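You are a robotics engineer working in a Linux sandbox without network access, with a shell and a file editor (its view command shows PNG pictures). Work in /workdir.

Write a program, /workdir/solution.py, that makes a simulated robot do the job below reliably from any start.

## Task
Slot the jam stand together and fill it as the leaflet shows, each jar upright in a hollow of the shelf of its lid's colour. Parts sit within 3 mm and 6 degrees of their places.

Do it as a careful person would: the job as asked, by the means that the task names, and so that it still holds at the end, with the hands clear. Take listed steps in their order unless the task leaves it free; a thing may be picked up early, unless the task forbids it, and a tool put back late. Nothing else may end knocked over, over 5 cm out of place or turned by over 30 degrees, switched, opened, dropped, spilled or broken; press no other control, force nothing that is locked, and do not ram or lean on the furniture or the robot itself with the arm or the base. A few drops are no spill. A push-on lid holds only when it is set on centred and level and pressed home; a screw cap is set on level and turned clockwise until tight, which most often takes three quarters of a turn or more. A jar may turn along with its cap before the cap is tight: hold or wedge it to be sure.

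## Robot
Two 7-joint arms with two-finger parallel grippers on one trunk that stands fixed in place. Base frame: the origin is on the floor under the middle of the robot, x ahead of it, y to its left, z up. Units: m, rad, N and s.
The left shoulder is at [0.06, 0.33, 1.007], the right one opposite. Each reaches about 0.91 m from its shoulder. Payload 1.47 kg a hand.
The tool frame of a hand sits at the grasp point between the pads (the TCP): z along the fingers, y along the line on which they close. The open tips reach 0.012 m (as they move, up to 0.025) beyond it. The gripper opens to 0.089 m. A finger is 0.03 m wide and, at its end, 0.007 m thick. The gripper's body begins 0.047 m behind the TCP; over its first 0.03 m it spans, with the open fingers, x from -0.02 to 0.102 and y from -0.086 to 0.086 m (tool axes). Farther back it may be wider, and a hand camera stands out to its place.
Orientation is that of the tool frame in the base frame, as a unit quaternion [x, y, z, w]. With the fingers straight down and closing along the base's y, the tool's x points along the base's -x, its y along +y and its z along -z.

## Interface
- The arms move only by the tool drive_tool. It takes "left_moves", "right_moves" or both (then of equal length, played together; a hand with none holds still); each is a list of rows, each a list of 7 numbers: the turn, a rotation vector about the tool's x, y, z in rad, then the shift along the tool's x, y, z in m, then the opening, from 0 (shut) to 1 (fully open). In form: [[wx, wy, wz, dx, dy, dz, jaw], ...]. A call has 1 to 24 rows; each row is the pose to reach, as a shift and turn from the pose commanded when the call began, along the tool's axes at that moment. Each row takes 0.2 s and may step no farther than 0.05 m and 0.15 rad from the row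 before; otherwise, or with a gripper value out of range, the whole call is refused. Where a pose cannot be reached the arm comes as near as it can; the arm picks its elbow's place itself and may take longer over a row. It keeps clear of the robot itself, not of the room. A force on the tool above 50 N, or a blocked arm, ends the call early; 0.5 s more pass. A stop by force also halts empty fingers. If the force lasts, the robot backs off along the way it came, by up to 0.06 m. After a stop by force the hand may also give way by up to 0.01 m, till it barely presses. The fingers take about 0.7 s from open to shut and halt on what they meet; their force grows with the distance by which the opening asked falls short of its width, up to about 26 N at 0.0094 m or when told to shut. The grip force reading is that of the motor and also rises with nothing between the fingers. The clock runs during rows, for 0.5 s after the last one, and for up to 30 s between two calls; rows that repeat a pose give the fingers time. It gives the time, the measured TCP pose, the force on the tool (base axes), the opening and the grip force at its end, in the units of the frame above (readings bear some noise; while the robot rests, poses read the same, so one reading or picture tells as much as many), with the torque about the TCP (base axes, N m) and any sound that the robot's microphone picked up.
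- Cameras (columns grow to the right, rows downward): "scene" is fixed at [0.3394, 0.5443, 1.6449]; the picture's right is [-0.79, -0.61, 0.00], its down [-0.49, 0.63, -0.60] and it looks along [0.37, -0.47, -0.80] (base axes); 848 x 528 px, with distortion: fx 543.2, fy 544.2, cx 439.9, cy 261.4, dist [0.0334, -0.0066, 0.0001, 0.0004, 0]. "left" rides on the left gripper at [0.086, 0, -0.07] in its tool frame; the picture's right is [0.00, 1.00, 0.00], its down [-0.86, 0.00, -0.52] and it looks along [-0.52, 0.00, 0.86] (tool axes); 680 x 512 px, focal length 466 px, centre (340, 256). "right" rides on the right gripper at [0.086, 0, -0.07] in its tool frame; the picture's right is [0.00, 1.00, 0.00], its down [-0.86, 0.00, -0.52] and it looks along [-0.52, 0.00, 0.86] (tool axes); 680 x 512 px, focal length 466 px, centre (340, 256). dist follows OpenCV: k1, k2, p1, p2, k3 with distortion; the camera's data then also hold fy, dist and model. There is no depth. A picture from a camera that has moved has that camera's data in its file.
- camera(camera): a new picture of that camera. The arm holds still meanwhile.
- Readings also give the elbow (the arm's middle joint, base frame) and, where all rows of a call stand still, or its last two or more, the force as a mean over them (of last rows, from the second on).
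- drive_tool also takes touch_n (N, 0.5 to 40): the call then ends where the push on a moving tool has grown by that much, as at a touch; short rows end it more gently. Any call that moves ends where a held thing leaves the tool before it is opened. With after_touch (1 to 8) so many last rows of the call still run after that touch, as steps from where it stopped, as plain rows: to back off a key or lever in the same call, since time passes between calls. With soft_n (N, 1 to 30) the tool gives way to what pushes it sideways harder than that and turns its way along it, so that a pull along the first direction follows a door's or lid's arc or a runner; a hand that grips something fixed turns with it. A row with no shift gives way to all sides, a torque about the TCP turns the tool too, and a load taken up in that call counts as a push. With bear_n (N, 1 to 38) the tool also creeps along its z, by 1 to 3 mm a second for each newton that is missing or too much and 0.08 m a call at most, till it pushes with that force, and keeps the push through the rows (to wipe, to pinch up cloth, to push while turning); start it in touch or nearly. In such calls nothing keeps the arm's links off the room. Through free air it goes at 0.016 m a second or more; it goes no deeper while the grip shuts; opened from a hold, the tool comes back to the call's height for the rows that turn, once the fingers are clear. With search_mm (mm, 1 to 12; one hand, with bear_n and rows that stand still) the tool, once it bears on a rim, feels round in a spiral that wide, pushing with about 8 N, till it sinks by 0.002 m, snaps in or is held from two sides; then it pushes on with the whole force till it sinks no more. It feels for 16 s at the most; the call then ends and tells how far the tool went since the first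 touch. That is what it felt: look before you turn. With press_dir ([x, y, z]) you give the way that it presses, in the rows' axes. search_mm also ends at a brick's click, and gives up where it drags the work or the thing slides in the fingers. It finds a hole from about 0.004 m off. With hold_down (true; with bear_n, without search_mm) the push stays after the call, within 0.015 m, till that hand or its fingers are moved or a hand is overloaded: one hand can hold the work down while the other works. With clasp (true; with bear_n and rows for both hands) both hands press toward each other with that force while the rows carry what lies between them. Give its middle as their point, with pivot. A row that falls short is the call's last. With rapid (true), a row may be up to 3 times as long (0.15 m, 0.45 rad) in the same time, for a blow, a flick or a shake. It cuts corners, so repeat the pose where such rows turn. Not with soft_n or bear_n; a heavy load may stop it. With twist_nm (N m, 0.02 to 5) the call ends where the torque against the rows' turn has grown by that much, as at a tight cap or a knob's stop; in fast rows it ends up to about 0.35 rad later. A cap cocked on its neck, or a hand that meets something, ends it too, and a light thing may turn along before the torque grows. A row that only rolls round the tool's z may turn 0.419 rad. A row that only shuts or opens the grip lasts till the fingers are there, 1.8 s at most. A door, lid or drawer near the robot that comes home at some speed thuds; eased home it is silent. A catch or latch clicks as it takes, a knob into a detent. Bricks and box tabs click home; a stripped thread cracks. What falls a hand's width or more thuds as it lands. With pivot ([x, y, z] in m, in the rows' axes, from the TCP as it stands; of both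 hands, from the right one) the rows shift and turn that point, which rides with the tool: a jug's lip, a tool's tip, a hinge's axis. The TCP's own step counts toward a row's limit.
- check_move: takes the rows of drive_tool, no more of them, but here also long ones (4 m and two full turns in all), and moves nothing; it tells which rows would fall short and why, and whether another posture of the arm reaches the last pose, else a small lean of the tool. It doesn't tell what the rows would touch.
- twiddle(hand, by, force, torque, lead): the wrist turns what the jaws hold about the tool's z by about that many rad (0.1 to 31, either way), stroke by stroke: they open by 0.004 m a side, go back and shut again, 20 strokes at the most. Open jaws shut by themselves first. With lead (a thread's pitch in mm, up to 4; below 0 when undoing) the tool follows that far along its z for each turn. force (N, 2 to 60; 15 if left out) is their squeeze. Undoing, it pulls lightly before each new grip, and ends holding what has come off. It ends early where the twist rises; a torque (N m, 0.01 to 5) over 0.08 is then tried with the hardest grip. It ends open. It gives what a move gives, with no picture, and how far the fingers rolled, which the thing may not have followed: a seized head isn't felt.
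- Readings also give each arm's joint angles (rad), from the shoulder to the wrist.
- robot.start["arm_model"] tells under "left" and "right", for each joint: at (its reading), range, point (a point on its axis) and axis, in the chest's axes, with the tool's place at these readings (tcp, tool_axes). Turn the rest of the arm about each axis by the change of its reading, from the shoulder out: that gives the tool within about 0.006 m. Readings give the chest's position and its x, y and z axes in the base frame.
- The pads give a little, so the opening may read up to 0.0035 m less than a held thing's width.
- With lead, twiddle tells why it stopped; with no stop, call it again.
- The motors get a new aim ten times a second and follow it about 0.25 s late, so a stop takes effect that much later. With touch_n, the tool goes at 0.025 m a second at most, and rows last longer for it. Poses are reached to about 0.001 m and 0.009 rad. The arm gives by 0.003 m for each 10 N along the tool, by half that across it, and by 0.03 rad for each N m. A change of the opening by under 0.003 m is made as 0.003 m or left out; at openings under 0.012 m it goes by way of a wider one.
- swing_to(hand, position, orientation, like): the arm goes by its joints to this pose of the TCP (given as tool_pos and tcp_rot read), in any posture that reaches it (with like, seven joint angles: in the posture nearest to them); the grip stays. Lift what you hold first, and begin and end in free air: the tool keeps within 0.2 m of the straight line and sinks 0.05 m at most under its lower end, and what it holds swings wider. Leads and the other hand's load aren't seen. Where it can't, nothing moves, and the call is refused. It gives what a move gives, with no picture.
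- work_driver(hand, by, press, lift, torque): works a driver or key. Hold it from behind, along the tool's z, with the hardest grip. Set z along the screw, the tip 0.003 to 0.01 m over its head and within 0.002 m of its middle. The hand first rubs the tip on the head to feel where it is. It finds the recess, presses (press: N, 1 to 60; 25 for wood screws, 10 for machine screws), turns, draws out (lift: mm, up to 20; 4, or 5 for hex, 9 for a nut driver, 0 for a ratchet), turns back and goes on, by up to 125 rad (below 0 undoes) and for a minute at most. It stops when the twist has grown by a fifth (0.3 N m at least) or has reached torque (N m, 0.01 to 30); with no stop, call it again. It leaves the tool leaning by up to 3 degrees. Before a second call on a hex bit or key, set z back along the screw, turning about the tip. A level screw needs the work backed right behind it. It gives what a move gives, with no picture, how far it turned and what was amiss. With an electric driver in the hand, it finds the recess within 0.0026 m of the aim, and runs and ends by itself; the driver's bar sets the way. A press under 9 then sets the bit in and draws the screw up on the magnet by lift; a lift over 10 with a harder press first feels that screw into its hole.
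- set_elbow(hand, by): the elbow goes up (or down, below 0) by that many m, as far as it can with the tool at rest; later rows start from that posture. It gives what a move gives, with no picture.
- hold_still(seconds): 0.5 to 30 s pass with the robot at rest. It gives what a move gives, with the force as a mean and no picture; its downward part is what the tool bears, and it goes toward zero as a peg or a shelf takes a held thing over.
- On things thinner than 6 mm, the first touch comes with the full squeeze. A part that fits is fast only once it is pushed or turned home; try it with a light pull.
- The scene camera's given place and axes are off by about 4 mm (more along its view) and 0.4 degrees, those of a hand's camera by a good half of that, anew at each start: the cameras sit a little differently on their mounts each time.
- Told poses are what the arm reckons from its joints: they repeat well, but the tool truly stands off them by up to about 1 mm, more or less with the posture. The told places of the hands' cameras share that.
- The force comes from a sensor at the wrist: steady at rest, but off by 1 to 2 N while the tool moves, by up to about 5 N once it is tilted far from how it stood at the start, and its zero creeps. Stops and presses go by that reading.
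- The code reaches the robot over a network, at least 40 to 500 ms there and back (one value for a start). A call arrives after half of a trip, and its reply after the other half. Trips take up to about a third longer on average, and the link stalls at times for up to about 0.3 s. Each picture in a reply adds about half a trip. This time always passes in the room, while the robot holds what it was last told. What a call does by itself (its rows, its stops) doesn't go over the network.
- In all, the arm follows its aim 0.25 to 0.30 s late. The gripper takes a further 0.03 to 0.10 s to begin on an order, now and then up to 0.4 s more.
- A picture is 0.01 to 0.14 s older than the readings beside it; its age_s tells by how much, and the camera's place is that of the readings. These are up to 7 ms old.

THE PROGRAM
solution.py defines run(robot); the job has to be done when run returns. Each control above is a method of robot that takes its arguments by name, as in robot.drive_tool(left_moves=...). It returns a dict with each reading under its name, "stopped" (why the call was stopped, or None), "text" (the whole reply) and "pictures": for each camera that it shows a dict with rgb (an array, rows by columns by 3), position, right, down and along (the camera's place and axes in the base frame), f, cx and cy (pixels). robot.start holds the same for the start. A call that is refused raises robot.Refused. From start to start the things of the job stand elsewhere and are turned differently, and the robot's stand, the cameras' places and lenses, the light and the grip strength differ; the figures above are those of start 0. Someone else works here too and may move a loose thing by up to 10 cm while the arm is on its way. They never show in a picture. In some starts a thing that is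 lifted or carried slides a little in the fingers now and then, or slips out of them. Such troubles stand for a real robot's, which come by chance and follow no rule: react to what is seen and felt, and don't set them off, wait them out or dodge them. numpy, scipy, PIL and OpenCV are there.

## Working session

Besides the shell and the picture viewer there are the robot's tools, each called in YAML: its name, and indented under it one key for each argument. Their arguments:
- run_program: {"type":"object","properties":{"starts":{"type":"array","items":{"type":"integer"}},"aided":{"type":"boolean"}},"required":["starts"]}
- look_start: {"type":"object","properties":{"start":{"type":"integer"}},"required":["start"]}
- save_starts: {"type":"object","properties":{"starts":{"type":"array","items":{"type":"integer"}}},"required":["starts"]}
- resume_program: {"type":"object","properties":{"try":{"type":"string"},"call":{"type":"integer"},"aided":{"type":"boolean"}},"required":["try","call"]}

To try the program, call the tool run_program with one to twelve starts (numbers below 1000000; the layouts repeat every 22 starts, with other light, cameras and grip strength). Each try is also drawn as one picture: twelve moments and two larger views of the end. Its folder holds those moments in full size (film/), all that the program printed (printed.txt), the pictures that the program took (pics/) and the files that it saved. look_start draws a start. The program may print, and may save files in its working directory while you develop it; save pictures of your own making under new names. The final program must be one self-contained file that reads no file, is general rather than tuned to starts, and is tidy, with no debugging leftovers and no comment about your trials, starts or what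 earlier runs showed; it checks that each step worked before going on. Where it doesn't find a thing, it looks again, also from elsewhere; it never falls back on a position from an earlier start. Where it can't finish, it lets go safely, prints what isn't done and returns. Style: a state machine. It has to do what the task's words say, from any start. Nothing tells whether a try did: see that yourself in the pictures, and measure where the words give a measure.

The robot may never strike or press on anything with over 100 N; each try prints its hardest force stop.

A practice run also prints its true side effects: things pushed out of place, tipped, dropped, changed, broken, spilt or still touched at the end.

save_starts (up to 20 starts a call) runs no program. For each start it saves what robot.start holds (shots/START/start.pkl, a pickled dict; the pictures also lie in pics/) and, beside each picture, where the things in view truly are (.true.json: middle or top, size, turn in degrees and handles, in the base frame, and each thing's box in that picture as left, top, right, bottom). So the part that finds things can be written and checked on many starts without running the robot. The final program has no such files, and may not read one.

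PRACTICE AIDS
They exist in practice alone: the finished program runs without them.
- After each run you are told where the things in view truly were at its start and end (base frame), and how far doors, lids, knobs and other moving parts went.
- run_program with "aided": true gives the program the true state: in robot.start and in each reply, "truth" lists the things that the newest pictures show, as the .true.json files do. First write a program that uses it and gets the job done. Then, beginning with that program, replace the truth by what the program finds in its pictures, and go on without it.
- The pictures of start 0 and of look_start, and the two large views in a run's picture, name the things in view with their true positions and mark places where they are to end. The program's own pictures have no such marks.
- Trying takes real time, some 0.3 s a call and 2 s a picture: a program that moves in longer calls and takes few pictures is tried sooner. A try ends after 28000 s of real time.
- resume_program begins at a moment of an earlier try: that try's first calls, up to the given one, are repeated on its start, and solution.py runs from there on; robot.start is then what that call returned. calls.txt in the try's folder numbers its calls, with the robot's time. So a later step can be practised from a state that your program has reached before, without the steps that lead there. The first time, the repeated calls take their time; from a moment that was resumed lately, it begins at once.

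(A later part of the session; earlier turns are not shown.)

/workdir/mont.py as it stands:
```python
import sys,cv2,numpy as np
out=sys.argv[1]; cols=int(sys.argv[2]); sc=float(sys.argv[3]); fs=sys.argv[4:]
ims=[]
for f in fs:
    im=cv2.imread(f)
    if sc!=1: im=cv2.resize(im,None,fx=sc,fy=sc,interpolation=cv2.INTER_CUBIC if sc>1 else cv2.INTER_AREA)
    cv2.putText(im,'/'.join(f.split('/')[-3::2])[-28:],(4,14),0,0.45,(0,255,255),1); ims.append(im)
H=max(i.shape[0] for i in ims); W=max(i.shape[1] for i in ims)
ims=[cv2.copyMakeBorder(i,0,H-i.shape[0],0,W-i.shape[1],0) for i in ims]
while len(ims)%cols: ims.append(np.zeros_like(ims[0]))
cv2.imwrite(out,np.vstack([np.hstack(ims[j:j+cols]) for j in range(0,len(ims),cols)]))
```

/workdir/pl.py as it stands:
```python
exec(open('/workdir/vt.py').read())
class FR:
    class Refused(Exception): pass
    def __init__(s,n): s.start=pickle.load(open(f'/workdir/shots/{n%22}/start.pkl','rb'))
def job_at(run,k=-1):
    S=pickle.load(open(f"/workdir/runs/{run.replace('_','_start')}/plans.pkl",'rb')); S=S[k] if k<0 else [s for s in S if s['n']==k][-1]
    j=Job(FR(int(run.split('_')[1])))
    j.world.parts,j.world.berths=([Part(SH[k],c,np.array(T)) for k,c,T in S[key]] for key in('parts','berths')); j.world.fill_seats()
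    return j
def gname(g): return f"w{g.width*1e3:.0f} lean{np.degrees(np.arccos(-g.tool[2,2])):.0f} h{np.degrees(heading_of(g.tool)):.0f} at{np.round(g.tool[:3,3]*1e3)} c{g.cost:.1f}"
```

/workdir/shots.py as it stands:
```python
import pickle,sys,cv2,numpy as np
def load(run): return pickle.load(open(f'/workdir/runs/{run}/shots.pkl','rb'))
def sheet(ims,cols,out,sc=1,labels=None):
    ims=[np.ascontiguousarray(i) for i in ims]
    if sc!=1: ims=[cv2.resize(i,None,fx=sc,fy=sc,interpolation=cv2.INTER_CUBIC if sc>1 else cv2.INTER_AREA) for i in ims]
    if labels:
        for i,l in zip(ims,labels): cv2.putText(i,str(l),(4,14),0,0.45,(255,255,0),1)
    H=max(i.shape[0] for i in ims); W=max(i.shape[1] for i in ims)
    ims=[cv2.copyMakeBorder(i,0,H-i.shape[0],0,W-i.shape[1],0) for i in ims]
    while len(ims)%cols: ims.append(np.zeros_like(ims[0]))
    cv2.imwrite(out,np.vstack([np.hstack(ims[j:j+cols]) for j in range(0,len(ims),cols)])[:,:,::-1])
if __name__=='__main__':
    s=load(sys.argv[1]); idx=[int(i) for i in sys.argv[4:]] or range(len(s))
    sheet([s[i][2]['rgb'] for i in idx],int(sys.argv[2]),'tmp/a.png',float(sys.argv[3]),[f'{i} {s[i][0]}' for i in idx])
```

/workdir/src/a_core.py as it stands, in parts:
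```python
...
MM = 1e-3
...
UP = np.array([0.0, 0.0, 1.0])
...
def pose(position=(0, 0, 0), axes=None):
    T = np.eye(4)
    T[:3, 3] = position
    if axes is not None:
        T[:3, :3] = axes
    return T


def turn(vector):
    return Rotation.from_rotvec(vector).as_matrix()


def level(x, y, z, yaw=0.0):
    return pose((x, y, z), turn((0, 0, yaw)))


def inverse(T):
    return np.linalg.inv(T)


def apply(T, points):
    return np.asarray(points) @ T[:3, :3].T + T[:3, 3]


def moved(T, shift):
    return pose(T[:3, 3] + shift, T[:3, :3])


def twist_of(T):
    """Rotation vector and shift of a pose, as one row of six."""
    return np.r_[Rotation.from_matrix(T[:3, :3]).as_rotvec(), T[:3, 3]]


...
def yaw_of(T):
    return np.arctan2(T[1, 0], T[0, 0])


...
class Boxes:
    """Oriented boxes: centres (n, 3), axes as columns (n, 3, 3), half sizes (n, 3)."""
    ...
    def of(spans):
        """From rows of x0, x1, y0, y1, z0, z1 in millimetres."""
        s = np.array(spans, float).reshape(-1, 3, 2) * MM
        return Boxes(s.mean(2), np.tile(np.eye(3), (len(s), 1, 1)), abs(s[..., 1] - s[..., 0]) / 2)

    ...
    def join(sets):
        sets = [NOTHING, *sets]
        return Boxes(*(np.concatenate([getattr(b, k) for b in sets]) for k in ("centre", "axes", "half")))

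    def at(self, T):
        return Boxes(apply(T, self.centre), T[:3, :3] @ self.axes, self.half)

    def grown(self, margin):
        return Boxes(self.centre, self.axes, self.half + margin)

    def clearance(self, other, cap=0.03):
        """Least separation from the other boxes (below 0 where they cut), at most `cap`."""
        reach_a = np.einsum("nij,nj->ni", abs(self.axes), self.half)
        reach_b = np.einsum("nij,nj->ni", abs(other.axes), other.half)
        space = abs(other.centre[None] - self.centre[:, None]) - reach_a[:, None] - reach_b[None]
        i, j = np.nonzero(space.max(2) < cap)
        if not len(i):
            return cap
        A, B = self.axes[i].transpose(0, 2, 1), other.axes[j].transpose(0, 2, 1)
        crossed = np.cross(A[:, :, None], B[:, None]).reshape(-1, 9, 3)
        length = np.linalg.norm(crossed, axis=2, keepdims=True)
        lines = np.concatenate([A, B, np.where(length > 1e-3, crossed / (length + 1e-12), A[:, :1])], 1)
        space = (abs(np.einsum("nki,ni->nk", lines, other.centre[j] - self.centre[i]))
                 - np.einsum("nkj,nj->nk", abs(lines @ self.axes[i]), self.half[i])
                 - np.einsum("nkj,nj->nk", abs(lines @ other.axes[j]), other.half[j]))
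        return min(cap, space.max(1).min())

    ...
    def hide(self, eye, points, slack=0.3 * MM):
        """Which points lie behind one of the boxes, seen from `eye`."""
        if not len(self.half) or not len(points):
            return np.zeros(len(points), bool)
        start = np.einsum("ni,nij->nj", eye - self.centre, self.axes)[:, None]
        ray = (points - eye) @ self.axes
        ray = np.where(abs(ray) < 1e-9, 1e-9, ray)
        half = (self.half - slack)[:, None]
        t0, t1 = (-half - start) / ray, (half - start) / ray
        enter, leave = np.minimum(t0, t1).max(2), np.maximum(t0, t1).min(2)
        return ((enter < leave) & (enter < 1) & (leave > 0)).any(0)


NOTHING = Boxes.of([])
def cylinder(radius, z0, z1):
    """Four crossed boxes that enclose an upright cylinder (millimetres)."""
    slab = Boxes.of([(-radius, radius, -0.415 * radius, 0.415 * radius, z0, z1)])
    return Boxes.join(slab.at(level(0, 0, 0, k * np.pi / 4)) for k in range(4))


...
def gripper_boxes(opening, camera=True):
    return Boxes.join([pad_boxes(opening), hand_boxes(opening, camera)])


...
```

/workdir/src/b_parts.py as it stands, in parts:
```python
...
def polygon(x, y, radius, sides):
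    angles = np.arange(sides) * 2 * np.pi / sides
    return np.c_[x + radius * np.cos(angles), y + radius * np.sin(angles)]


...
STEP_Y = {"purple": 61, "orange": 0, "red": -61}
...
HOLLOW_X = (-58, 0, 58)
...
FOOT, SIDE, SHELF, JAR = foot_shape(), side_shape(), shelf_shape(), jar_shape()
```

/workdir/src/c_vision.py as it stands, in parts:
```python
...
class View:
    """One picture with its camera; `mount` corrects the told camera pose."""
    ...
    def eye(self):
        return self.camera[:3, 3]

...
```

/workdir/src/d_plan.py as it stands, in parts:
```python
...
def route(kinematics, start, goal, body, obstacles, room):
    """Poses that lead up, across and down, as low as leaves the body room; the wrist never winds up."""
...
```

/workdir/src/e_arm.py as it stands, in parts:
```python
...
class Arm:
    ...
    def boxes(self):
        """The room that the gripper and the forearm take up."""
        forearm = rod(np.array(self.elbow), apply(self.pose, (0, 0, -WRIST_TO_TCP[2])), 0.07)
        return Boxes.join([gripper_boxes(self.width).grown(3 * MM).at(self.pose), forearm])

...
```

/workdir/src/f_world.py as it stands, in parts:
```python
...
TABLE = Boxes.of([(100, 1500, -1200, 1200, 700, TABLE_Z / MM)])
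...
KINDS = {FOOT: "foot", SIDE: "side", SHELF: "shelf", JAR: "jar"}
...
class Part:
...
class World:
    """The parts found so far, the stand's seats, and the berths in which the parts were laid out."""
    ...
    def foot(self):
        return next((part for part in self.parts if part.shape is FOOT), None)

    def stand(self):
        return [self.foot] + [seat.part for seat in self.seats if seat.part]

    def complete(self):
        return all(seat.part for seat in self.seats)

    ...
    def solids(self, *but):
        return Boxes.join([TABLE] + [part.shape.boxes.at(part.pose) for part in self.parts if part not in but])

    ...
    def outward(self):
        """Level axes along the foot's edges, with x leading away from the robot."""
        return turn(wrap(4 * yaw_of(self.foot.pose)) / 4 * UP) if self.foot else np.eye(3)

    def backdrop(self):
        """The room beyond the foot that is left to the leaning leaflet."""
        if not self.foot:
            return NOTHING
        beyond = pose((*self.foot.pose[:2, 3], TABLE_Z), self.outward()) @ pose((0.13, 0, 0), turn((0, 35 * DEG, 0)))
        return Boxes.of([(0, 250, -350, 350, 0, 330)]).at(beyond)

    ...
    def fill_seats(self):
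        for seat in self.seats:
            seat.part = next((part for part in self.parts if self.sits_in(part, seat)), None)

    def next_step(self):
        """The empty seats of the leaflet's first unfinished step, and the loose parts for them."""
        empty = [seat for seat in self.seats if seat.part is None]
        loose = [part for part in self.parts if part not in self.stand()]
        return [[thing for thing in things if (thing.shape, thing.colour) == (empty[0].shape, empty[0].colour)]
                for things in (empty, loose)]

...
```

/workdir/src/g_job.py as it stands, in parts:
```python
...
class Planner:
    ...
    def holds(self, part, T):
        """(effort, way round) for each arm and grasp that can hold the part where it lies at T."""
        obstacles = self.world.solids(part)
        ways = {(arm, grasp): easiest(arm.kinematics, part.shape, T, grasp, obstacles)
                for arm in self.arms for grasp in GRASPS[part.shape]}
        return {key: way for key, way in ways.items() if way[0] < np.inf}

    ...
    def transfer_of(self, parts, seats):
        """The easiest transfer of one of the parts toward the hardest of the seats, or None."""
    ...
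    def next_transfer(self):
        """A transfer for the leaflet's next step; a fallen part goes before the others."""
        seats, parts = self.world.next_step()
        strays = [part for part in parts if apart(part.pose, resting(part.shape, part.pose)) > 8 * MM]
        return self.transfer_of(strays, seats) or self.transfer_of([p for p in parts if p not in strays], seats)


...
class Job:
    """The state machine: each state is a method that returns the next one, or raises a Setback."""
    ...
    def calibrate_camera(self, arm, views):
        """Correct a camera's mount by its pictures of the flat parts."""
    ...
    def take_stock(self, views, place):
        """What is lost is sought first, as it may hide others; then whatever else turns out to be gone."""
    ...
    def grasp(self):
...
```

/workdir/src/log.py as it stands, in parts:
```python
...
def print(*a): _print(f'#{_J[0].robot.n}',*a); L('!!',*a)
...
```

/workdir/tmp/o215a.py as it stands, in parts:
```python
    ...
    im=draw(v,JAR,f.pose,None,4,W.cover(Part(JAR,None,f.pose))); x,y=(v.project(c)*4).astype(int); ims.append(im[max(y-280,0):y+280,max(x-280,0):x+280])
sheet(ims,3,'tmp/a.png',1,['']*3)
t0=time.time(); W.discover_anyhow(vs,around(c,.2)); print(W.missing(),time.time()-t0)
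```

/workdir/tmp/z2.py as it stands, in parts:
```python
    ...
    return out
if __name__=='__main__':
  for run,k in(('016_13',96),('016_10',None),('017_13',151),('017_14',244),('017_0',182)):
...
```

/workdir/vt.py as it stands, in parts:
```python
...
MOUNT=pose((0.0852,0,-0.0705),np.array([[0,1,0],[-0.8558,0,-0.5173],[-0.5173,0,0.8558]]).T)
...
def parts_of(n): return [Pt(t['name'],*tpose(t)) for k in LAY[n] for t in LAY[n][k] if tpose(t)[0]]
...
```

View /workdir/tmp/b.png

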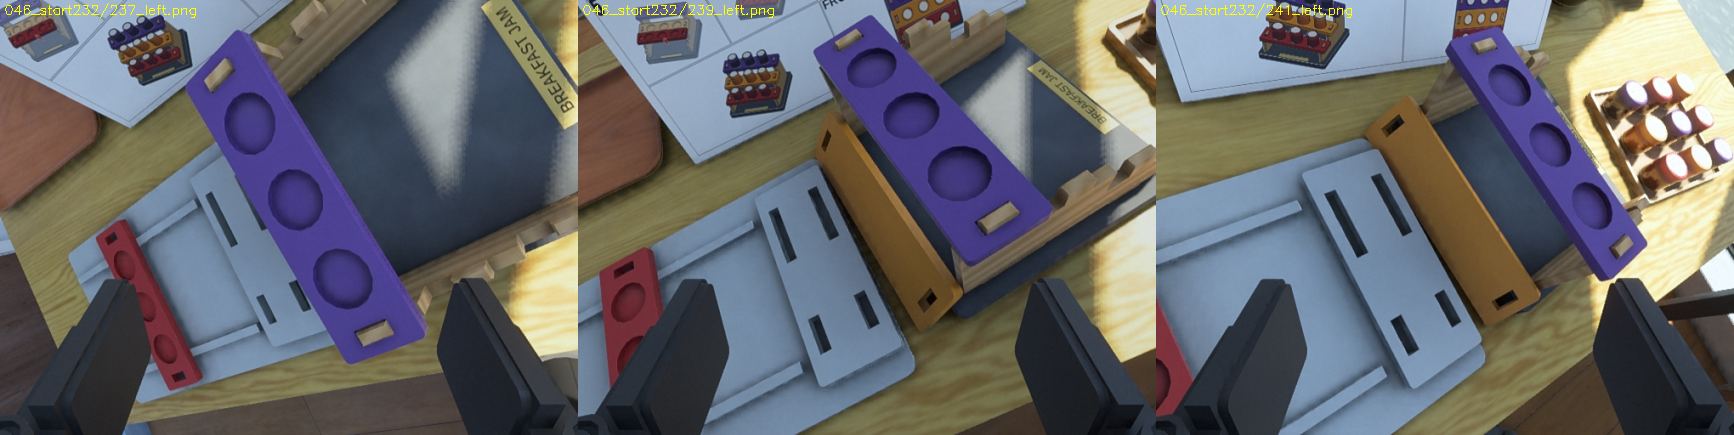

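```bash
cd /workdir && cat vt.py | head -60; cat > tmp/o232.py <<'E'
exec(open('/workdir/pl.py').read())
import json,os
N=232;RUN=f'runs/046_start{N}/pics/'
def ld(name,mount=np.eye(4),w=.089):
    p=json.load(open(RUN+name+'.json')); p=p.get('camera',p) if isinstance(p.get('camera'),dict) else p
    p['rgb']=cv2.imread(RUN+name+'.png')[...,::-1].copy(); v=View(p,mount)
    v.screens=gripper_boxes(w,camera=False).grown(2*MM).at(v.told@inverse(MOUNT)); return v
def colour(n): return next((c for c in STEP_Y if n.startswith(c)),None)
j=Job(FR(N)); W=j.world
names=sorted(f[:-4] for f in os.listdir(RUN) if f.endswith('png'))
if not os.path.exists(f'tmp/m{N}.pkl'):
    W.parts=[Part(p.shape,colour(p.name),p.pose) for p in parts_of(N%22)]
    for h,a in j.arms.items():
        vs=[ld(n) for n in names if n.endswith(h) and not n.startswith('000')][:5]
        j.calibrate_camera(a,vs); print(h,a.calibrated,twist_of(a.mount)*1e3)
    pickle.dump({h:a.mount for h,a in j.arms.items()},open(f'tmp/m{N}.pkl','wb'))
M=pickle.load(open(f'tmp/m{N}.pkl','rb'))
def world():
    W=World(); W.berths=[Part(p.shape,colour(p.name),p.pose) for p in parts_of(N%22)]
    W.parts=[copy.copy(p) for p in W.berths if p.shape in(FOOT,JAR) or p.colour=='red']
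    for s in W.seats[:3]: W.parts.append(Part(s.shape,s.colour,W.foot.pose@s.place))
    W.fill_seats(); return W
E
cat > tmp/o232a.py <<'E'
exec(open('/workdir/tmp/o232.py').read())
j.world=W=world(); j.planner=Planner(W,j.arms.values())
vs=[ld(n,M['left']) for n in('237_left','239_left','241_left')]
j.take_stock(vs,np.array([.6,.08,.78]))
p=[p for p in W.parts if p.shape is SHELF and p.colour=='orange']
print([str(q) for q in W.stand()],len(p))
p=p[0]; print(np.round(inverse(W.foot.pose)@p.pose,3), apply(p.pose,(0,0,-.005)))
pickle.dump([(KINDS[q.shape],q.colour,q.pose) for q in W.parts],open('tmp/w232.pkl','wb'))
h=j.planner.holds(p,p.pose); print(len(h))
for (a,g),(e,T) in h.items(): print(a.hand,gname(g),round(e,2))
E
python3 tmp/o232a.py
```

```text
import sys,pickle,time
sys.path.insert(0,'/workdir')
import glob
for f in sorted(glob.glob('/workdir/src/[a-z]_*.py')): exec(open(f).read())
from shots import load,sheet
np.set_printoptions(precision=2,suppress=True,linewidth=170)
LAY=pickle.load(open('/workdir/layouts.pkl','rb'))
N10=(0,1,2,5,8,9,11,14,15,17,18,20)
def tpose(t):
    n=t['name']; c=t['centre']
    if 'foot' in n: return FOOT,level(c[0],c[1],t['foot_top_z'][1],t['yaw']*DEG)
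    if 'side' in n: return SIDE,level(c[0],c[1],t['foot_top_z'][0]+0.012,t['yaw']*DEG)
    if 'shelf' in n: return SHELF,level(c[0],c[1],t['foot_top_z'][1],t['yaw']*DEG)
    if 'jam jar' in n: return JAR,level(c[0],c[1],t['foot_top_z'][1],0)
    return None,None
def draw(view,shape,T,im=None,sc=2,others=Boxes.of([]),col=(0,255,0),found=True):
    if im is None: im=cv2.resize(view.rgb.astype(np.uint8),None,fx=sc,fy=sc,interpolation=cv2.INTER_CUBIC)
    e=visible_edges(view,shape,T,others).at(T)
    if not len(e.point): return im
    p=view.project(e.point); f,n,s=seek_edges(view,e,3)
    for a,b,w in zip(p,f,s):
        ok=np.linalg.norm(a-b)<1.2 and w>0.5
        cv2.circle(im,tuple(np.round(((a+0.5)*sc-0.5)*16).astype(int)),16,col if ok or not found else (255,0,0),-1,cv2.LINE_AA,4)
    return im
MOUNT=pose((0.0852,0,-0.0705),np.array([[0,1,0],[-0.8558,0,-0.5173],[-0.5173,0,0.8558]]).T)
def mkview(sh,mount=np.eye(4),w=0.089):
    v=View(sh[2],mount)
    if 'dist' in sh[2] or sh[0]=='scene': v.hand='scene'; return v
    tool=v.told@inverse(MOUNT)
    v.hand=min(('left','right'),key=lambda h:np.linalg.norm(np.array(sh[1][h+'_tool_pos'])-tool[:3,3]))
    w=sh[1][v.hand+'_gripper_width']; v.tool=pose(sh[1][v.hand+'_tool_pos'],Rotation.from_quat(sh[1][v.hand+'_tcp_rot']).as_matrix())
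    b=Boxes.join([pad_boxes(w),hand_boxes(w)]).at(tool)
    b=Boxes(*(np.delete(a,[6,7],0) for a in vars(b).values())); b.half=b.half+0.003; v.screens=b
    return v
class Pt:
    def __init__(s,name,shape,pose): s.name,s.shape,s.pose=name,shape,pose
GROUND=Boxes.of([(0,2e3,-2e3,2e3,700,749)]); RACK=Boxes.of([(0,2e3,-2e3,2e3,700,767.5)])
def parts_of(n): return [Pt(t['name'],*tpose(t)) for k in LAY[n] for t in LAY[n][k] if tpose(t)[0]]
def oth(parts,p): return Boxes.join([RACK if p.shape is SIDE else GROUND]+[q.shape.boxes.at(q.pose) for q in parts if q is not p])
def calibrated(n):
    s=load(f'010_start{n}'); views=[mkview(x) for x in s]; parts=parts_of(n); mounts={}
    for h in ('left','right'):
        vs=[v for v in views if v.hand==h]
        for it in range(2):
            S=[]
            for v in vs:
                for p in parts:
                    if p.shape in (FOOT,SHELF):
                        f=fit(v,p.shape,p.pose,(.02,.02,.1,.01,.01,.01),oth(parts,p),reaches=(8,5,3,2,2) if it==0 else (4,2,2))
                        if f.support>0.8 and f.count>120: S.append((v,p,f))
            m=calibrate(S)
            for v in vs: v.mount=m
        mounts[h]=m
    return s,views,parts,mounts
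def loaded(n):
    M=pickle.load(open('/workdir/tmp/mounts.pkl','rb'))[n]; s=load(f'010_start{n}'); views=[mkview(x) for x in s]
    for v,x in zip(views,s): v.mount=M.get(v.hand,np.eye(4)); v.tag=x[0]
    return views,parts_of(n)
SH={v:k for k,v in KINDS.items()}
_pc={}
left True [ 4.62  2.41  3.63 -2.55  2.22 -2.92]
right True [ 0.41  4.31 -1.44 -0.38 -0.96  0.92]
['foot', 'side', 'side', 'purple shelf'] 0Traceback (most recent call last):
  File "/workdir/tmp/o232a.py", line 7, in <module>
    p=p[0]; print(np.round(inverse(W.foot.pose)@p.pose,3), apply(p.pose,(0,0,-.005)))
      ~^^^
IndexError: list index out of range
```

```bash
cd /workdir && cat > tmp/o232a.py <<'E'
exec(open('/workdir/tmp/o232.py').read())
for ns in (('237','239','241'),('246','248','250'),('255','257','259')):
    j.world=W=world(); j.planner=Planner(W,j.arms.values())
    vs=[ld(n+'_left',M['left']) for n in ns]
    v=vs[1]; c=v.told; tg=c[:3,3]+c[:3,2]*(0.78-c[2,3])/c[2,2]; print('target',tg*1e3)
    j.take_stock(vs,tg)
    p=[p for p in W.parts if p.shape is SHELF and p.colour=='orange']
    print([str(q) for q in W.stand()],len(p))
    if not p: continue
    p=p[0]; T=inverse(W.foot.pose)@p.pose; print(T[:3,:3],T[:3,3]*1e3, apply(p.pose,(0,0,-.005))*1e3)
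    pickle.dump([(KINDS[q.shape],q.colour,q.pose) for q in W.parts],open('tmp/w232.pkl','wb'))
    h=j.planner.holds(p,p.pose); print(len(h))
    for (a,g),(e,T) in h.items(): print(a.hand,gname(g),round(e,2))
E
python3 tmp/o232a.py; python3 mont.py tmp/b.png 3 0.6 $(ls runs/046_start232/pics/*.png | tail -6)
```

```text
target [593.61  89.87 780.  ]
['foot', 'side', 'side', 'purple shelf'] 1
[[ 1.   -0.01 -0.01]
 [-0.01 -0.64 -0.77]
 [-0.    0.77 -0.64]] [  4.96 110.8    2.57] [599.41  83.16 776.26]
0
target [599.22  78.78 780.  ]
['foot', 'side', 'side', 'purple shelf'] 0
target [598.23  78.73 780.  ]
['foot', 'side', 'side', 'purple shelf'] 0
```

View /workdir/tmp/b.png

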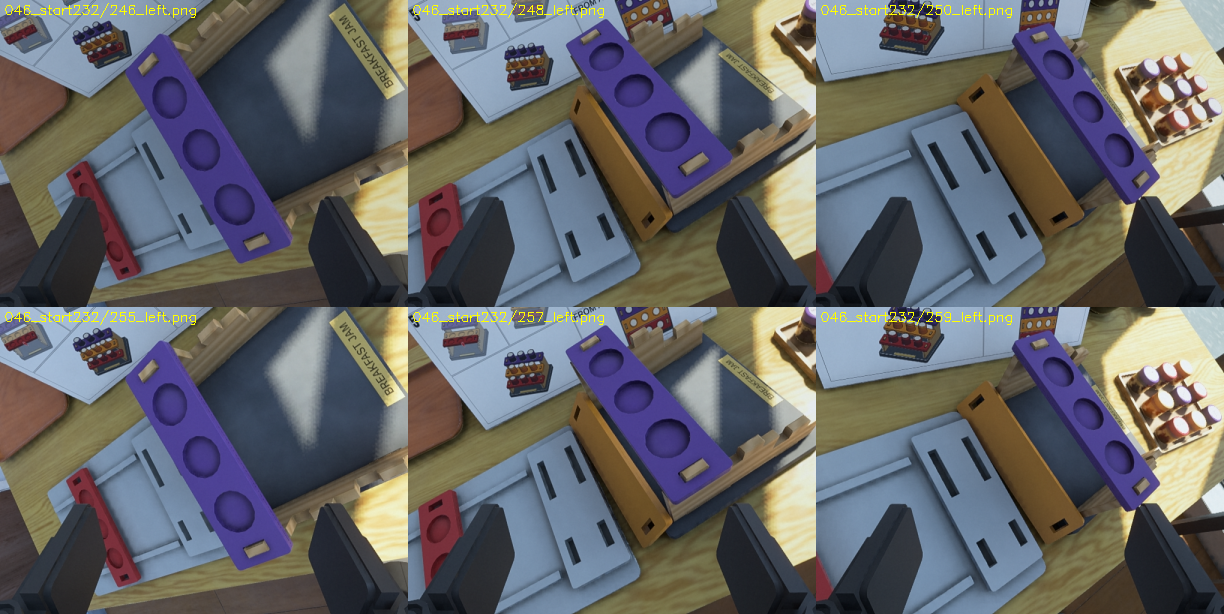

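```bash
cd /workdir; nproc; free -g | head -2; which gcc cc g++ clang; python3 -c "import numba" ; python3 - <<'E'
import pickle
L=pickle.load(open('/workdir/layouts.pkl','rb'))
import collections
print(collections.Counter(k for n in L for k in L[n]))
for n in (4,):
  for k in L[n]:
    if 'jar shelf' in k and 'purple' not in k or 'jam jar' in k: continue
    for t in L[n][k]: print({a:b for a,b in t.items() if a not in('box',)})
for n in L:
  if 'rimmed jar board' in L[n]: print(L[n]['rimmed jar board'][0]); break
E
cat tmp/lj3.py
```

```text
2
               total        used        free      shared  buff/cache   available
Mem:               3           0           3           0           0           3
Counter({'slate foot': 22, 'stepped side': 22, 'red jar shelf': 22, 'red jam jar': 22, 'orange jar shelf': 22, 'orange jam jar': 22, 'purple jar shelf': 22, 'purple jam jar': 22, 'ribbed parts board': 20, 'rimmed jar board': 19, 'leaflet': 18, 'coffee cup': 4, 'copper hopper': 4, 'wooden tray': 2})
{'name': 'slate foot', 'centre': [0.564, -0.044, 0.76], 'size': [0.23, 0.21, 0.02], 'yaw': -78.0, 'tilt': 0, 'foot_top_z': [0.75, 0.77]}
{'name': 'stepped side', 'centre': [0.533, 0.168, 0.815], 'size': [0.009, 0.183, 0.117], 'yaw': -87.0, 'tilt': 0, 'foot_top_z': [0.756, 0.873]}
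{'name': 'stepped side', 'centre': [0.536, 0.123, 0.815], 'size': [0.009, 0.183, 0.117], 'yaw': -87.0, 'tilt': 0, 'foot_top_z': [0.756, 0.873]}
{'name': 'purple jar shelf', 'centre': [0.529, 0.248, 0.768], 'size': [0.22, 0.058, 0.01], 'yaw': 3.0, 'tilt': 0, 'foot_top_z': [0.763, 0.773]}
{'name': 'ribbed parts board', 'centre': [0.526, 0.286, 0.759], 'size': [0.36, 0.24, 0.018], 'yaw': -87.0, 'tilt': 0, 'foot_top_z': [0.75, 0.768]}
{'name': 'leaflet', 'centre': [0.823, 0.053, 0.883], 'size': [0.42, 0.193, 0.265], 'yaw': -82.0, 'tilt': 0, 'foot_top_z': [0.75, 1.015]}
{'name': 'rimmed jar board', 'centre': [0.561, -0.289, 0.756], 'size': [0.19, 0.17, 0.012], 'yaw': -85.0, 'tilt': 0, 'foot_top_z': [0.75, 0.762]}
{'name': 'rimmed jar board', 'centre': [0.682, -0.326, 0.756], 'size': [0.19, 0.17, 0.012], 'yaw': -94.0, 'tilt': 0, 'foot_top_z': [0.75, 0.762]}
exec(open('/workdir/pl.py').read())
runs={}
for f in sorted(glob.glob('runs/0[234]*/plans.pkl')):
    r=f.split('/')[1].replace('start','')
    if r[:3] in('027','028','036','042','026'): runs[int(r[4:])%22]=r
half=int(sys.argv[1])
def res(j,p,seats):
    t=j.planner.transfer_of([p],seats)
    return 'NONE(%d)'%len(j.planner.holds(p,p.pose)) if not t else f"{t.cost:.1f}/{t.grasp.cost:.1f} {'seat' if t.seat else 'pass' if t.onward else 'relay'}"
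if half: j=job_at('044_215'); print('215',res(j,j.world.parts[-1],j.world.next_step()[0]))
for lay,r in sorted(runs.items()):
    if lay%2!=half: continue
    out=[]
    for k,kind in enumerate('aabcd'):
        g=np.random.default_rng(lay*10+k)
        while True:
            j=job_at(r,-int(g.integers(3,12))); W=j.world
            if not W.complete() and W.next_step()[0][0].shape is JAR and W.next_step()[1]: break
        seats,parts=W.next_step(); p=parts[0]; s=seats[g.integers(len(seats))]; H=W.goal(s)@level(0,0,-.036)
        while True:
            Y=level(0,0,0,g.uniform(0,6.28))
            if kind=='a': T=H@Y@level(0,-g.uniform(5,14)*MM,-4.5*MM)@laid(JAR,(g.uniform(72,85),0,0))
            if kind=='b': T=H@level(g.uniform(-.03,.03),g.uniform(-.015,.015),0)@Y@laid(JAR,(90,0,0))
            if kind=='c': T=H@level(0,0,-.006)@laid(JAR,(180,0,0))
            if kind=='d': T=H@Y@level(0,g.uniform(3,15)*MM,-5*MM)@laid(JAR,(g.uniform(9,18),0,0))
            if JAR.boxes.at(T).clearance(W.solids(p,W.bearers(s)[0].part))>-1*MM: break
        p.pose=T; out.append(f'{kind}{p.colour[0]} '+res(j,p,seats))
    print(lay,' | '.join(out),flush=True)which: no gcc in (/usr/local/sbin:/usr/local/bin:/usr/sbin:/usr/bin:/sbin:/bin)
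which: no cc in (/usr/local/sbin:/usr/local/bin:/usr/sbin:/usr/bin:/sbin:/bin)
which: no g++ in (/usr/local/sbin:/usr/local/bin:/usr/sbin:/usr/bin:/sbin:/bin)
which: no clang in (/usr/local/sbin:/usr/local/bin:/usr/sbin:/usr/bin:/sbin:/bin)
Traceback (most recent call last):
  File "<string>", line 1, in <module>
    import numba
ModuleNotFoundError: No module named 'numba'
```

```bash
cd /workdir && cat > tmp/drop.py <<'E'
# offline drop physics: python3 tmp/drop.py HALF -> tmp/drops/<layout>.pkl
exec(open('/workdir/pl.py').read())
import os
def colour(n): return next((c for c in STEP_Y if n.startswith(c)),None)
def fresh(n):
    j=Job(FR(n)); W=j.world
    W.parts=[Part(p.shape,colour(p.name),p.pose) for p in parts_of(n)]; W.berths=[copy.copy(p) for p in W.parts]; return j
def fixtures(W):
    s=[b.pose for b in W.berths if b.shape is SIDE]; B=level(*np.mean([T[:2,3] for T in s],0),.75,yaw_of(s[0]))@level(-.1405,0,0)
    js=[b.pose[:2,3] for b in W.berths if b.shape is JAR]; c=np.mean(js,0); far=max(js,key=lambda p:p[0]-3*abs(p[1]-c[1]))-c
    J=level(*c,.75,np.arctan2(far[1],far[0]))
    return Boxes.join([Boxes.of([(-180,180,-120,120,-20,5),(100,180,-100,100,-20,18),(-175,75,66,74,-20,13),(-175,75,-74,-66,-20,13)]).at(B),
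       Boxes.of([(-85,85,-95,95,-20,5),(-85,-79,-95,95,-20,12),(79,85,-95,95,-20,12),(-85,85,89,95,-20,12),(-85,85,-95,-89,-20,12)]).at(J)])
def surface(shape):
    if shape is JAR: return np.vstack([np.c_[polygon(0,0,r,24),np.full(24,z)] for r,z in((10,0),(18,0),(19,-1.5),(19,-10),(18.8,-20),(18.8,-30),(18.8,-39),(17,-42),(10,-42))])*MM
    P=[]
    for c,h in zip(shape.boxes.centre,shape.boxes.half):
        g=np.stack(np.meshgrid(*[np.linspace(-a,a,2+int(2*a/.0105)) for a in h]),-1).reshape(-1,3); P.append(c+g)
    P=np.vstack(P); _,i=np.unique(np.round(P/np.array([.009,.009,.009])+.25).astype(int),axis=0,return_index=True); 
    e=shape.edges.point[::5]
    return np.vstack([P[i],e])
def simulate(shape,Ts,vs,static,hollows,rng,mu=.7):
    P=surface(shape); com=P.mean(0) if shape is not SIDE else np.array([0,.017,.035]); P=(P-com).astype(np.float32)
    I=(P**2).sum(1).mean()*np.eye(3)-P.T@P/len(P); Ii=np.linalg.inv(I*(.75 if shape is JAR else 1))
    R=np.array([T[:3,:3] for T in Ts]); x=np.array([apply(T,com) for T in Ts]); v=np.array(vs); w=rng.normal(size=v.shape)*(2.5 if shape is JAR else 1.5)
    w+= R[:,:,0]*rng.normal(size=(len(x),1))*6*(shape is SHELF)
    dt=.0007; B=len(x); live=np.ones(B,bool); quiet=np.zeros(B)
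    ext=np.einsum('nij,nj->ni',abs(static.axes),static.half)
    for step in range(2600):
        L=np.flatnonzero(live)
        if not len(L): break
        if step%6==0:
            r=P@R[L].transpose(0,2,1); p=(r+x[L,None]); lo,hi=p.min(1),p.max(1); m=np.linalg.norm(v[L],axis=1)[:,None]*6*dt+.002+np.linalg.norm(w[L],axis=1)[:,None]*.0004
            bi,ki=np.nonzero(((lo-m)[:,None]<static.centre+ext).all(2)&((hi+m)[:,None]>static.centre-ext).all(2))
            near=(abs((p[bi]-static.centre[ki,None])@static.axes[ki])<(static.half[ki]+m[bi])[:,None]).all(2)
            a,pi=np.nonzero(near); cb,ck,cp=L[bi[a]],ki[a],P[pi]; A=static.axes[ck]; C=static.centre[ck]; H=static.half[ck]
        F=np.zeros((B,3)); Q=np.zeros((B,3))
        if len(cb):
            r=np.einsum('nij,nj->ni',R[cb],cp); p=r+x[cb]; loc=np.einsum('ni,nij->nj',p-C,A); d=H-abs(loc); k=np.flatnonzero(d.min(1)>0)
            if len(k):
                ax=d[k].argmin(1); dep=d[k,ax]; n=A[k,:,ax]*np.sign(loc[k,ax])[:,None]; p=p[k]; r=r[k]; b=cb[k]
                for h in hollows:
                    e=p-h; rad=np.hypot(e[:,0],e[:,1]); ins=(rad<.02)&(e[:,2]>-.0105)&(e[:,2]<.001)
                    dep=np.where(ins,-.006-e[:,2],dep); n[ins]=UP
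                    wl=(rad>=.02)&(rad-.02<dep)&(abs(e[:,2]+.005)<.0055); dep=np.where(wl,rad-.02,dep); n[wl]=-(e*(1,1,0)/rad[:,None])[wl]
                ok=dep>0; dep,n,r,b=dep[ok],n[ok],r[ok],b[ok]
                tot=np.bincount(b,dep,B); share=dep/np.maximum(tot[b],1e-9)
                u=v[b]+np.cross(w[b],r); un=(u*n).sum(1); ut=u-un[:,None]*n
                fn=share*np.maximum(1.2e5*dep-260*un,0); sp=np.linalg.norm(ut,axis=1)+1e-9
                f=fn[:,None]*n-ut*np.minimum(mu*fn/sp,share*420)[:,None]
                np.add.at(F,b,f); np.add.at(Q,b,np.cross(r,f))
        v[L]+=dt*(F[L]-9.81*UP); w[L]+=dt*np.einsum('nij,jk,nlk,nl->ni',R[L],Ii,R[L],Q[L]); w*=1-dt*3
        x[L]+=dt*v[L]; R[L]=turn(w[L]*dt)@R[L]
        quiet=np.where((np.linalg.norm(v,axis=1)<.02)&(np.linalg.norm(w,axis=1)<.5),quiet+1,0); live&=(quiet<90)&(x[:,2]>.6)
    return [pose(x[i]-R[i]@com,R[i]) for i in range(B)],live
if __name__=='__main__' and len(sys.argv)>1 and sys.argv[0].endswith('drop.py'):
  os.makedirs('tmp/drops',exist_ok=True)
  for n in range(int(sys.argv[1]),22,2):
    j=fresh(n); W=j.world; FX=fixtures(W); rng=np.random.default_rng(n); out=[]; t0=time.time(); k=0
    while not W.complete():
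        t=j.planner.next_transfer(); p=t.part; k+=1
        body=Boxes.join([gripper_boxes(t.grasp.width),p.shape.boxes.at(inverse(t.grasp.tool))])
        path=route(t.arm.kinematics,moved(t.start@t.grasp.tool,.02*UP),moved(t.end@t.grasp.tool,.06*UP),body,W.solids(p),.022)
        path=[T@inverse(t.grasp.tool) for T in path]
        idx=rng.integers(0,len(path)-1,2 if p.shape is JAR else 5)
        hol=[apply(q.pose,(x*MM,0,0)) for q in W.stand() if q.shape is SHELF for x in HOLLOW_X] if p.shape is JAR else []
        Ts,live=simulate(p.shape,[path[i] for i in idx],[(path[i+1]-path[i])[:3,3]*5 for i in idx],Boxes.join([W.solids(p),FX,W.backdrop().at(pose(W.outward()[:,0]*.04))]),hol,rng)
        for T,l in zip(Ts,live): out.append(dict(step=k,i=W.parts.index(p),T=T,moving=bool(l),poses=[q.pose for q in W.parts]))
        p.pose=t.end; W.fill_seats()
    pickle.dump(out,open(f'tmp/drops/{n}.pkl','wb')); print(n,len(out),sum(o['moving'] for o in out),round(time.time()-t0),flush=True)
E
export OMP_NUM_THREADS=1 OPENBLAS_NUM_THREADS=1; (timeout 560 python3 tmp/drop.py 0 > tmp/d0.txt 2>&1 & timeout 560 python3 tmp/drop.py 1 > tmp/d1.txt 2>&1; wait); cat tmp/d0.txt tmp/d1.txt
```

```text
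0 43 0 22
2 43 2 38
4 43 3 34
6 43 2 34
8 43 0 31
10 48 3 27
12 43 1 28
14 43 2 30
16 43 3 29
18 48 6 28
20 48 1 23
1 43 1 33
3 43 1 27
5 43 4 26
7 43 3 31
9 43 2 26
11 43 2 31
13 43 2 27
15 48 1 26
17 43 1 30
19 43 4 30
21 43 1 25
```

```bash
cd /workdir && cat > tmp/dplan.py <<'E'
# plans for the dropped parts: python3 tmp/dplan.py HALF TAG [kinds] [ONLY_FAILED_OF_TAG]
exec(open('/workdir/tmp/drop.py').read())
def case(n,k):
    o=pickle.load(open(f'tmp/drops/{n}.pkl','rb'))[k]; j=fresh(n); W=j.world
    for q,T in zip(W.parts,o['poses']): q.pose=T
    p=W.parts[o['i']]; p.pose=o['T']; W.fill_seats(); return j,p,o
def desc(j,p):
    T=inverse(j.world.foot.pose)@p.pose; c=apply(T,p.shape.edges.point.mean(0))*1e3
    return f"{p} foot{c.round()} up{p.pose[2,:3].round(2)}"
def judge(j,p):
    W=j.world
    if p.pose[2,3]<.7: return 'floor',None
    if p in W.stand(): return 'seated',None
    t=j.planner.transfer_of([p],W.next_step()[0])
    if not t: return ('NOWAY' if j.planner.holds(p,p.pose) else 'NOHOLD'),None
    tool=t.start@t.grasp.tool
    if gripper_boxes(t.grasp.opening).at(tool).clearance(fixtures(W))<-2*MM: return 'FIXTURE',t
    return 'ok',t
if sys.argv[0].endswith('dplan.py'):
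  half,tag=int(sys.argv[1]),sys.argv[2]; kinds=sys.argv[3] if len(sys.argv)>3 else 'side,shelf,jar'; R={}
  old={k:v for h in(0,1) for k,v in pickle.load(open(f'tmp/drops/{sys.argv[4]}{h}.res','rb')).items()} if len(sys.argv)>4 else None
  for n in range(half,22,2):
    for k in range(len(pickle.load(open(f'tmp/drops/{n}.pkl','rb')))):
        if old is not None and ((n,k) not in old or old[n,k][1] in('ok','seated','floor')): continue
        j,p,o=case(n,k)
        if KINDS[p.shape] not in kinds: continue
        t0=time.time(); r,t=judge(j,p)
        R[n,k]=(KINDS[p.shape],r,desc(j,p),t and f"{t.cost:.1f} {gname(t.grasp)} {'seat' if t.seat else 'pass' if t.onward else 'relay'}",time.time()-t0)
    pickle.dump(R,open(f'tmp/drops/{tag}{half}.res','wb'))
E
cat > tmp/dsum.py <<'E'
import pickle,sys,collections
R={k:v for h in(0,1) for k,v in pickle.load(open(f'/workdir/tmp/drops/{sys.argv[1]}{h}.res','rb')).items()}
print(len({k[0] for k in R}),'layouts',sorted(collections.Counter(v[:2] for v in R.values()).items()),'max t',round(max(v[4] for v in R.values())))
for k,v in sorted(R.items()):
    if len(sys.argv)>2 and v[0] in sys.argv[2] and v[1] in sys.argv[3]: print(k,*v[1:4])
E
export OMP_NUM_THREADS=1 OPENBLAS_NUM_THREADS=1; (python3 tmp/dplan.py 0 a > tmp/d0.txt 2>&1 & python3 tmp/dplan.py 1 a > tmp/d1.txt 2>&1; wait); cat tmp/d0.txt tmp/d1.txt; python3 tmp/dsum.py a
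```

```text
Still running in the background as job /tmp/bash_jobs.1000/b0e11fb0930d (pid 26600).
```

```bash
cd /workdir && python3 tmp/dsum.py a side,shelf,jar NOHOLD,NOWAY,FIXTURE | cut -c1-170 | head -90
```

```text
16 layouts [(('jar', 'FIXTURE'), 17), (('jar', 'NOHOLD'), 9), (('jar', 'NOWAY'), 9), (('jar', 'floor'), 1), (('jar', 'ok'), 238), (('jar', 'seated'), 14), (('shelf', 'FIX
(0, 1) NOHOLD side foot[136.  68.  -3.] up[-0.95  0.13 -0.3 ] None
(0, 3) NOHOLD side foot[-10. 244.   5.] up[ 1.   -0.    0.05] None
(0, 4) NOHOLD side foot[-41. 241.   5.] up[1.   0.   0.05] None
(0, 29) NOHOLD purple jar foot[  14. -270.    4.] up[1.   0.05 0.01] None
(0, 32) NOWAY orange jar foot[77.  7. 95.] up[-0.73  0.3   0.62] None
(0, 33) FIXTURE orange jar foot[ -17. -247.    4.] up[0.38 0.92 0.01] 2.6 w38 lean50 h0 at[-9. -0. -4.] c0.4 seat
(0, 35) FIXTURE orange jar foot[  68. -293.    4.] up[ 0.38 -0.92  0.01] 6.1 w38 lean140 h0 at[-11.  -0. -47.] c2.0 pass
(0, 41) FIXTURE red jar foot[ -60. -152.   -1.] up[ 0.11 -0.99  0.01] 2.9 w38 lean60 h0 at[15. -0.  3.] c2.0 seat
(1, 0) NOHOLD side foot[  56. -158.    3.] up[ 1.    0.01 -0.02] None
(1, 40) FIXTURE red jar foot[  33. -145.   -1.] up[0.23 0.97 0.01] 2.6 w38 lean60 h0 at[15. -0.  3.] c2.0 seat
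(1, 41) FIXTURE red jar foot[ 42. 211.   4.] up[-0.99 -0.13  0.01] 2.7 w38 lean50 h0 at[-9. -0. -4.] c0.4 relay
(2, 33) FIXTURE orange jar foot[ 224. -128.    4.] up[-0.38 -0.92  0.01] 4.6 w38 lean60 h0 at[-15.  -0.   3.] c2.0 seat
(2, 40) FIXTURE red jar foot[262. -47.   4.] up[ 0.13 -0.99  0.01] 2.4 w38 lean50 h0 at[-9. -0. -4.] c0.4 seat
(2, 42) FIXTURE red jar foot[ 289. -160.    4.] up[-0.06 -1.    0.01] 2.2 w38 lean50 h0 at[-9. -0. -4.] c0.4 relay
(3, 31) FIXTURE orange jar foot[138. 104.  -1.] up[0.12 0.99 0.01] 6.3 w38 lean105 h0 at[-20.  -0. -46.] c4.0 pass
(3, 39) NOHOLD red jar foot[-14. -54.  64.] up[-0.12  0.94  0.31] None
(3, 42) FIXTURE red jar foot[199. -20.   4.] up[-0.8  -0.6   0.01] 3.7 w38 lean60 h0 at[15. -0.  3.] c2.0 seat
(4, 28) FIXTURE purple jar foot[128.   7.   7.] up[-0.74 -0.04  0.67] 7.5 w38 lean80 h0 at[-18.  -0. -30.] c2.0 pass
(5, 4) NOHOLD side foot[ -83. -145.    3.] up[ 1.    0.01 -0.02] None
(5, 37) FIXTURE red jar foot[-10. 131.  -1.] up[0.92 0.4  0.01] 3.4 w38 lean60 h0 at[-15.  -0.   3.] c2.0 seat
(5, 42) FIXTURE red jar foot[ 26. 132.  -1.] up[ 0.79 -0.61  0.01] 4.0 w38 lean60 h0 at[-15.  -0.   3.] c2.0 relay
(6, 0) NOHOLD side foot[ -50. -163.    3.] up[ 1.    0.01 -0.02] None
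(6, 3) NOHOLD side foot[ -42. -172.    3.] up[ 1.    0.01 -0.02] None
(6, 11) FIXTURE purple shelf foot[ -17. -268.   -1.] up[-0.    0.16  0.99] 0.5 w58 lean20 h0 at[-3.  0. 16.] c0.1 seat
(7, 25) NOWAY purple jar foot[127.   4.  14.] up[-0.57 -0.33  0.76] None
(7, 29) NOHOLD purple jar foot[ 96. 137.  -1.] up[-0.6   0.8   0.01] None
(7, 39) FIXTURE red jar foot[205. -71.   4.] up[-0.79  0.61  0.01] 2.5 w38 lean60 h0 at[15. -0.  3.] c2.0 seat
(7, 40) NOHOLD red jar foot[-14. -57.  63.] up[-0.37  0.9   0.21] None
(8, 28) NOHOLD purple jar foot[ -38. -209.    4.] up[ 0.99 -0.17  0.01] None
(10, 0) NOHOLD side foot[134.  25.   1.] up[-0.99  0.   -0.16] None
(10, 2) NOHOLD side foot[-184.   50.   52.] up[-0.03 -0.    1.  ] None
(10, 12) NOHOLD purple shelf foot[-65. 151.  -5.] up[ 0.09  0.08 -0.99] None
(10, 34) NOHOLD purple jar foot[225. -45.   7.] up[-0. -0.  1.] None
(10, 35) NOWAY purple jar foot[ 47.  64. 119.] up[-0.9  -0.37  0.21] None
(10, 37) NOHOLD orange jar foot[203.   1.   4.] up[ 0.38 -0.92  0.01] None
(10, 43) FIXTURE red jar foot[151. -44.   3.] up[ 0.29  0.92 -0.26] 7.6 w38 lean100 h0 at[ 18.  -0. -23.] c2.0 pass
(11, 1) NOHOLD side foot[ -39. -144.   -1.] up[-0.98 -0.05 -0.18] None
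(12, 15) FIXTURE orange shelf foot[  9. 134.   9.] up[ 0.   -1.   -0.01] 5.6 w79 lean55 h90 at[-0. -2. 16.] c4.0 relay
(12, 35) NOHOLD orange jar foot[142. -33.  -1.] up[ 1.   -0.    0.01] None
(12, 41) FIXTURE red jar foot[ -66. -222.    4.] up[0.12 0.99 0.01] 2.5 w38 lean50 h0 at[-9. -0. -4.] c0.4 seat
(13, 13) FIXTURE purple shelf foot[-129.   49.   77.] up[ 0.49 -0.84  0.26] 1.8 w32 lean0 h90 at[-29.   0.  19.] c0.6 seat
(14, 42) FIXTURE red jar foot[167.  -7.   4.] up[-0.61 -0.79  0.01] 4.6 w38 lean140 h0 at[-11.  -0. -47.] c2.0 pass
(15, 32) NOWAY purple jar foot[163.  10.  -0.] up[-0. -0. -1.] None
(15, 33) NOHOLD purple jar foot[ 283. -109.   10.] up[-0.77  0.44  0.46] None
(15, 34) NOWAY purple jar foot[134.  29.  -1.] up[ 0.99 -0.13  0.01] None
(15, 35) NOWAY purple jar foot[135. -21.  -1.] up[ 0.99 -0.13  0.01] None
(15, 37) NOWAY orange jar foot[-14.  -4.  92.] up[ 0.25  0.93 -0.28] None
(15, 38) NOWAY orange jar foot[207. -30.   4.] up[-0.82  0.57  0.01] None
(15, 39) NOWAY orange jar foot[193. -42.   5.] up[-0.  0. -1.] None
```

```bash
cd /workdir && python3 tmp/dsum.py a side,shelf NOHOLD,NOWAY,FIXTURE | cut -c1-400 | awk 'NR==1||/^\((1[3-9]|2[01])/'; python3 tmp/dsum.py a jar NOHOLD,NOWAY | awk '/^\((1[6-9]|2[01])/'
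cat > tmp/ddraw.py <<'E'
# draw cases: python3 tmp/ddraw.py 0,1 0,3 ... -> tmp/a.png
exec(open('/workdir/tmp/dplan.py').read())
def render(j,p,extra=NOTHING,size=400,zoom=1100):
    W=j.world; c=apply(p.pose,p.shape.edges.point.mean(0)); im=np.full((size,size,3),235,np.uint8)
    d=np.array([.5,-.25,-.83]); r=np.cross(d,UP); r/=np.linalg.norm(r); dn=np.cross(d,r)
    u,v=np.meshgrid(*2*[(np.arange(size)-size/2)/zoom]); O=(c+u[...,None]*r+v[...,None]*dn-d).reshape(-1,3); Z=np.full(len(O),9.); im=im.reshape(-1,3)
    col={None:(170,140,90),'red':(190,50,50),'orange':(230,150,30),'purple':(120,70,190)}
    S=[(fixtures(W),(170,180,190)),(TABLE,(225,215,160)),(extra,(60,60,60))]+[(q.shape.boxes.at(q.pose),(40,200,40) if q is p else (80,90,100) if q.shape is FOOT else col[q.colour]) for q in W.parts]
    if p.shape is JAR: S.append((cylinder(19.3,-10,.3).at(p.pose),(255,255,255)))
    for B,cl in S:
        for C,A,H in zip(B.centre,B.axes,B.half):
            if np.linalg.norm(C-c)>.3+np.linalg.norm(H): continue
            o=(O-C)@A; e=d@A; e=np.where(abs(e)<1e-9,1e-9,e); t0,t1=(-H-o)/e,(H-o)/e; lo=np.minimum(t0,t1); en=lo.max(1); hit=(en<np.maximum(t0,t1).min(1))&(en<Z)
            Z[hit]=en[hit]; im[hit]=np.array(cl)*(.55+.45*abs(A.T@np.array([.3,.1,.95])))[lo[hit].argmax(1)][:,None]
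    return im.reshape(size,size,3).copy()
if sys.argv[0].endswith('ddraw.py'):
    ims=[]
    for a in sys.argv[1:]:
        j,p,o=case(*map(int,a.split(','))); im=render(j,p); cv2.putText(im,a,(4,18),0,.6,(0,0,0),2); ims.append(im)
    while len(ims)%4: ims.append(ims[0]*0)
    cv2.imwrite('tmp/a.png',np.vstack([np.hstack(ims[i:i+4]) for i in range(0,len(ims),4)])[...,::-1])
E
python3 tmp/ddraw.py 0,1 0,3 1,0 5,4 6,0 10,0 10,2 11,1 10,12 0,29 7,29 10,34
```

```text
22 layouts [(('jar', 'FIXTURE'), 19), (('jar', 'NOHOLD'), 17), (('jar', 'NOWAY'), 13), (('jar', 'floor'), 1), (('jar', 'ok'), 331), (('jar', 'seated'), 15), (('shelf', 'FIXTURE'), 4), (('shelf', 'NOHOLD'), 1), (('shelf', 'ok'), 344), (('shelf', 'seated'), 1), (('side', 'NOHOLD'), 11), (('side', 'NOWAY'), 1), (('side', 'ok'), 208)] max t 32
(13, 13) FIXTURE purple shelf foot[-129.   49.   77.] up[ 0.49 -0.84  0.26] 1.8 w32 lean0 h90 at[-29.   0.  19.] c0.6 seat
(18, 5) NOWAY side foot[-160.   68.   -2.] up[-0.97  0.01 -0.23] None
(18, 10) FIXTURE purple shelf foot[-287.   50.   -1.] up[-0.    0.26  0.97] 0.6 w58 lean0 h0 at[ 0.  0. 13.] c0.0 seat
(20, 5) NOHOLD side foot[-227.   -3.    2.] up[ 1. -0. -0.] None
(16, 29) NOHOLD purple jar foot[ 32. 145.  -1.] up[ 0.96 -0.29  0.01] None
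(18, 33) NOHOLD purple jar foot[251.  31.   4.] up[ 0.9  -0.43  0.01] None
(18, 35) NOWAY purple jar foot[ 14. 126.  -1.] up[ 0.99 -0.11 -0.01] None
(18, 37) NOHOLD orange jar foot[139. -15.  12.] up[-0.7   0.69 -0.16] None
(18, 40) NOWAY orange jar foot[45.  6. 95.] up[-0.41  0.72  0.55] None
(18, 45) NOHOLD red jar foot[ 96. -56.  66.] up[ 0.38 -0.92  0.03] None
(19, 32) NOHOLD orange jar foot[ 77. 128.   4.] up[-0.92  0.11 -0.37] None
(20, 30) NOHOLD purple jar foot[139. -18.   9.] up[-0.91  0.4   0.14] None
(20, 34) NOWAY purple jar foot[ 48.  61. 119.] up[-0.13 -0.97  0.21] None
(20, 35) NOWAY purple jar foot[171. -11.   4.] up[ 0.99 -0.13  0.01] None
(21, 26) NOHOLD purple jar foot[ 99. 129.  -1.] up[0.35 0.94 0.01] None
(21, 27) NOHOLD purple jar foot[235.  18.   4.] up[1.   0.02 0.01] None
```

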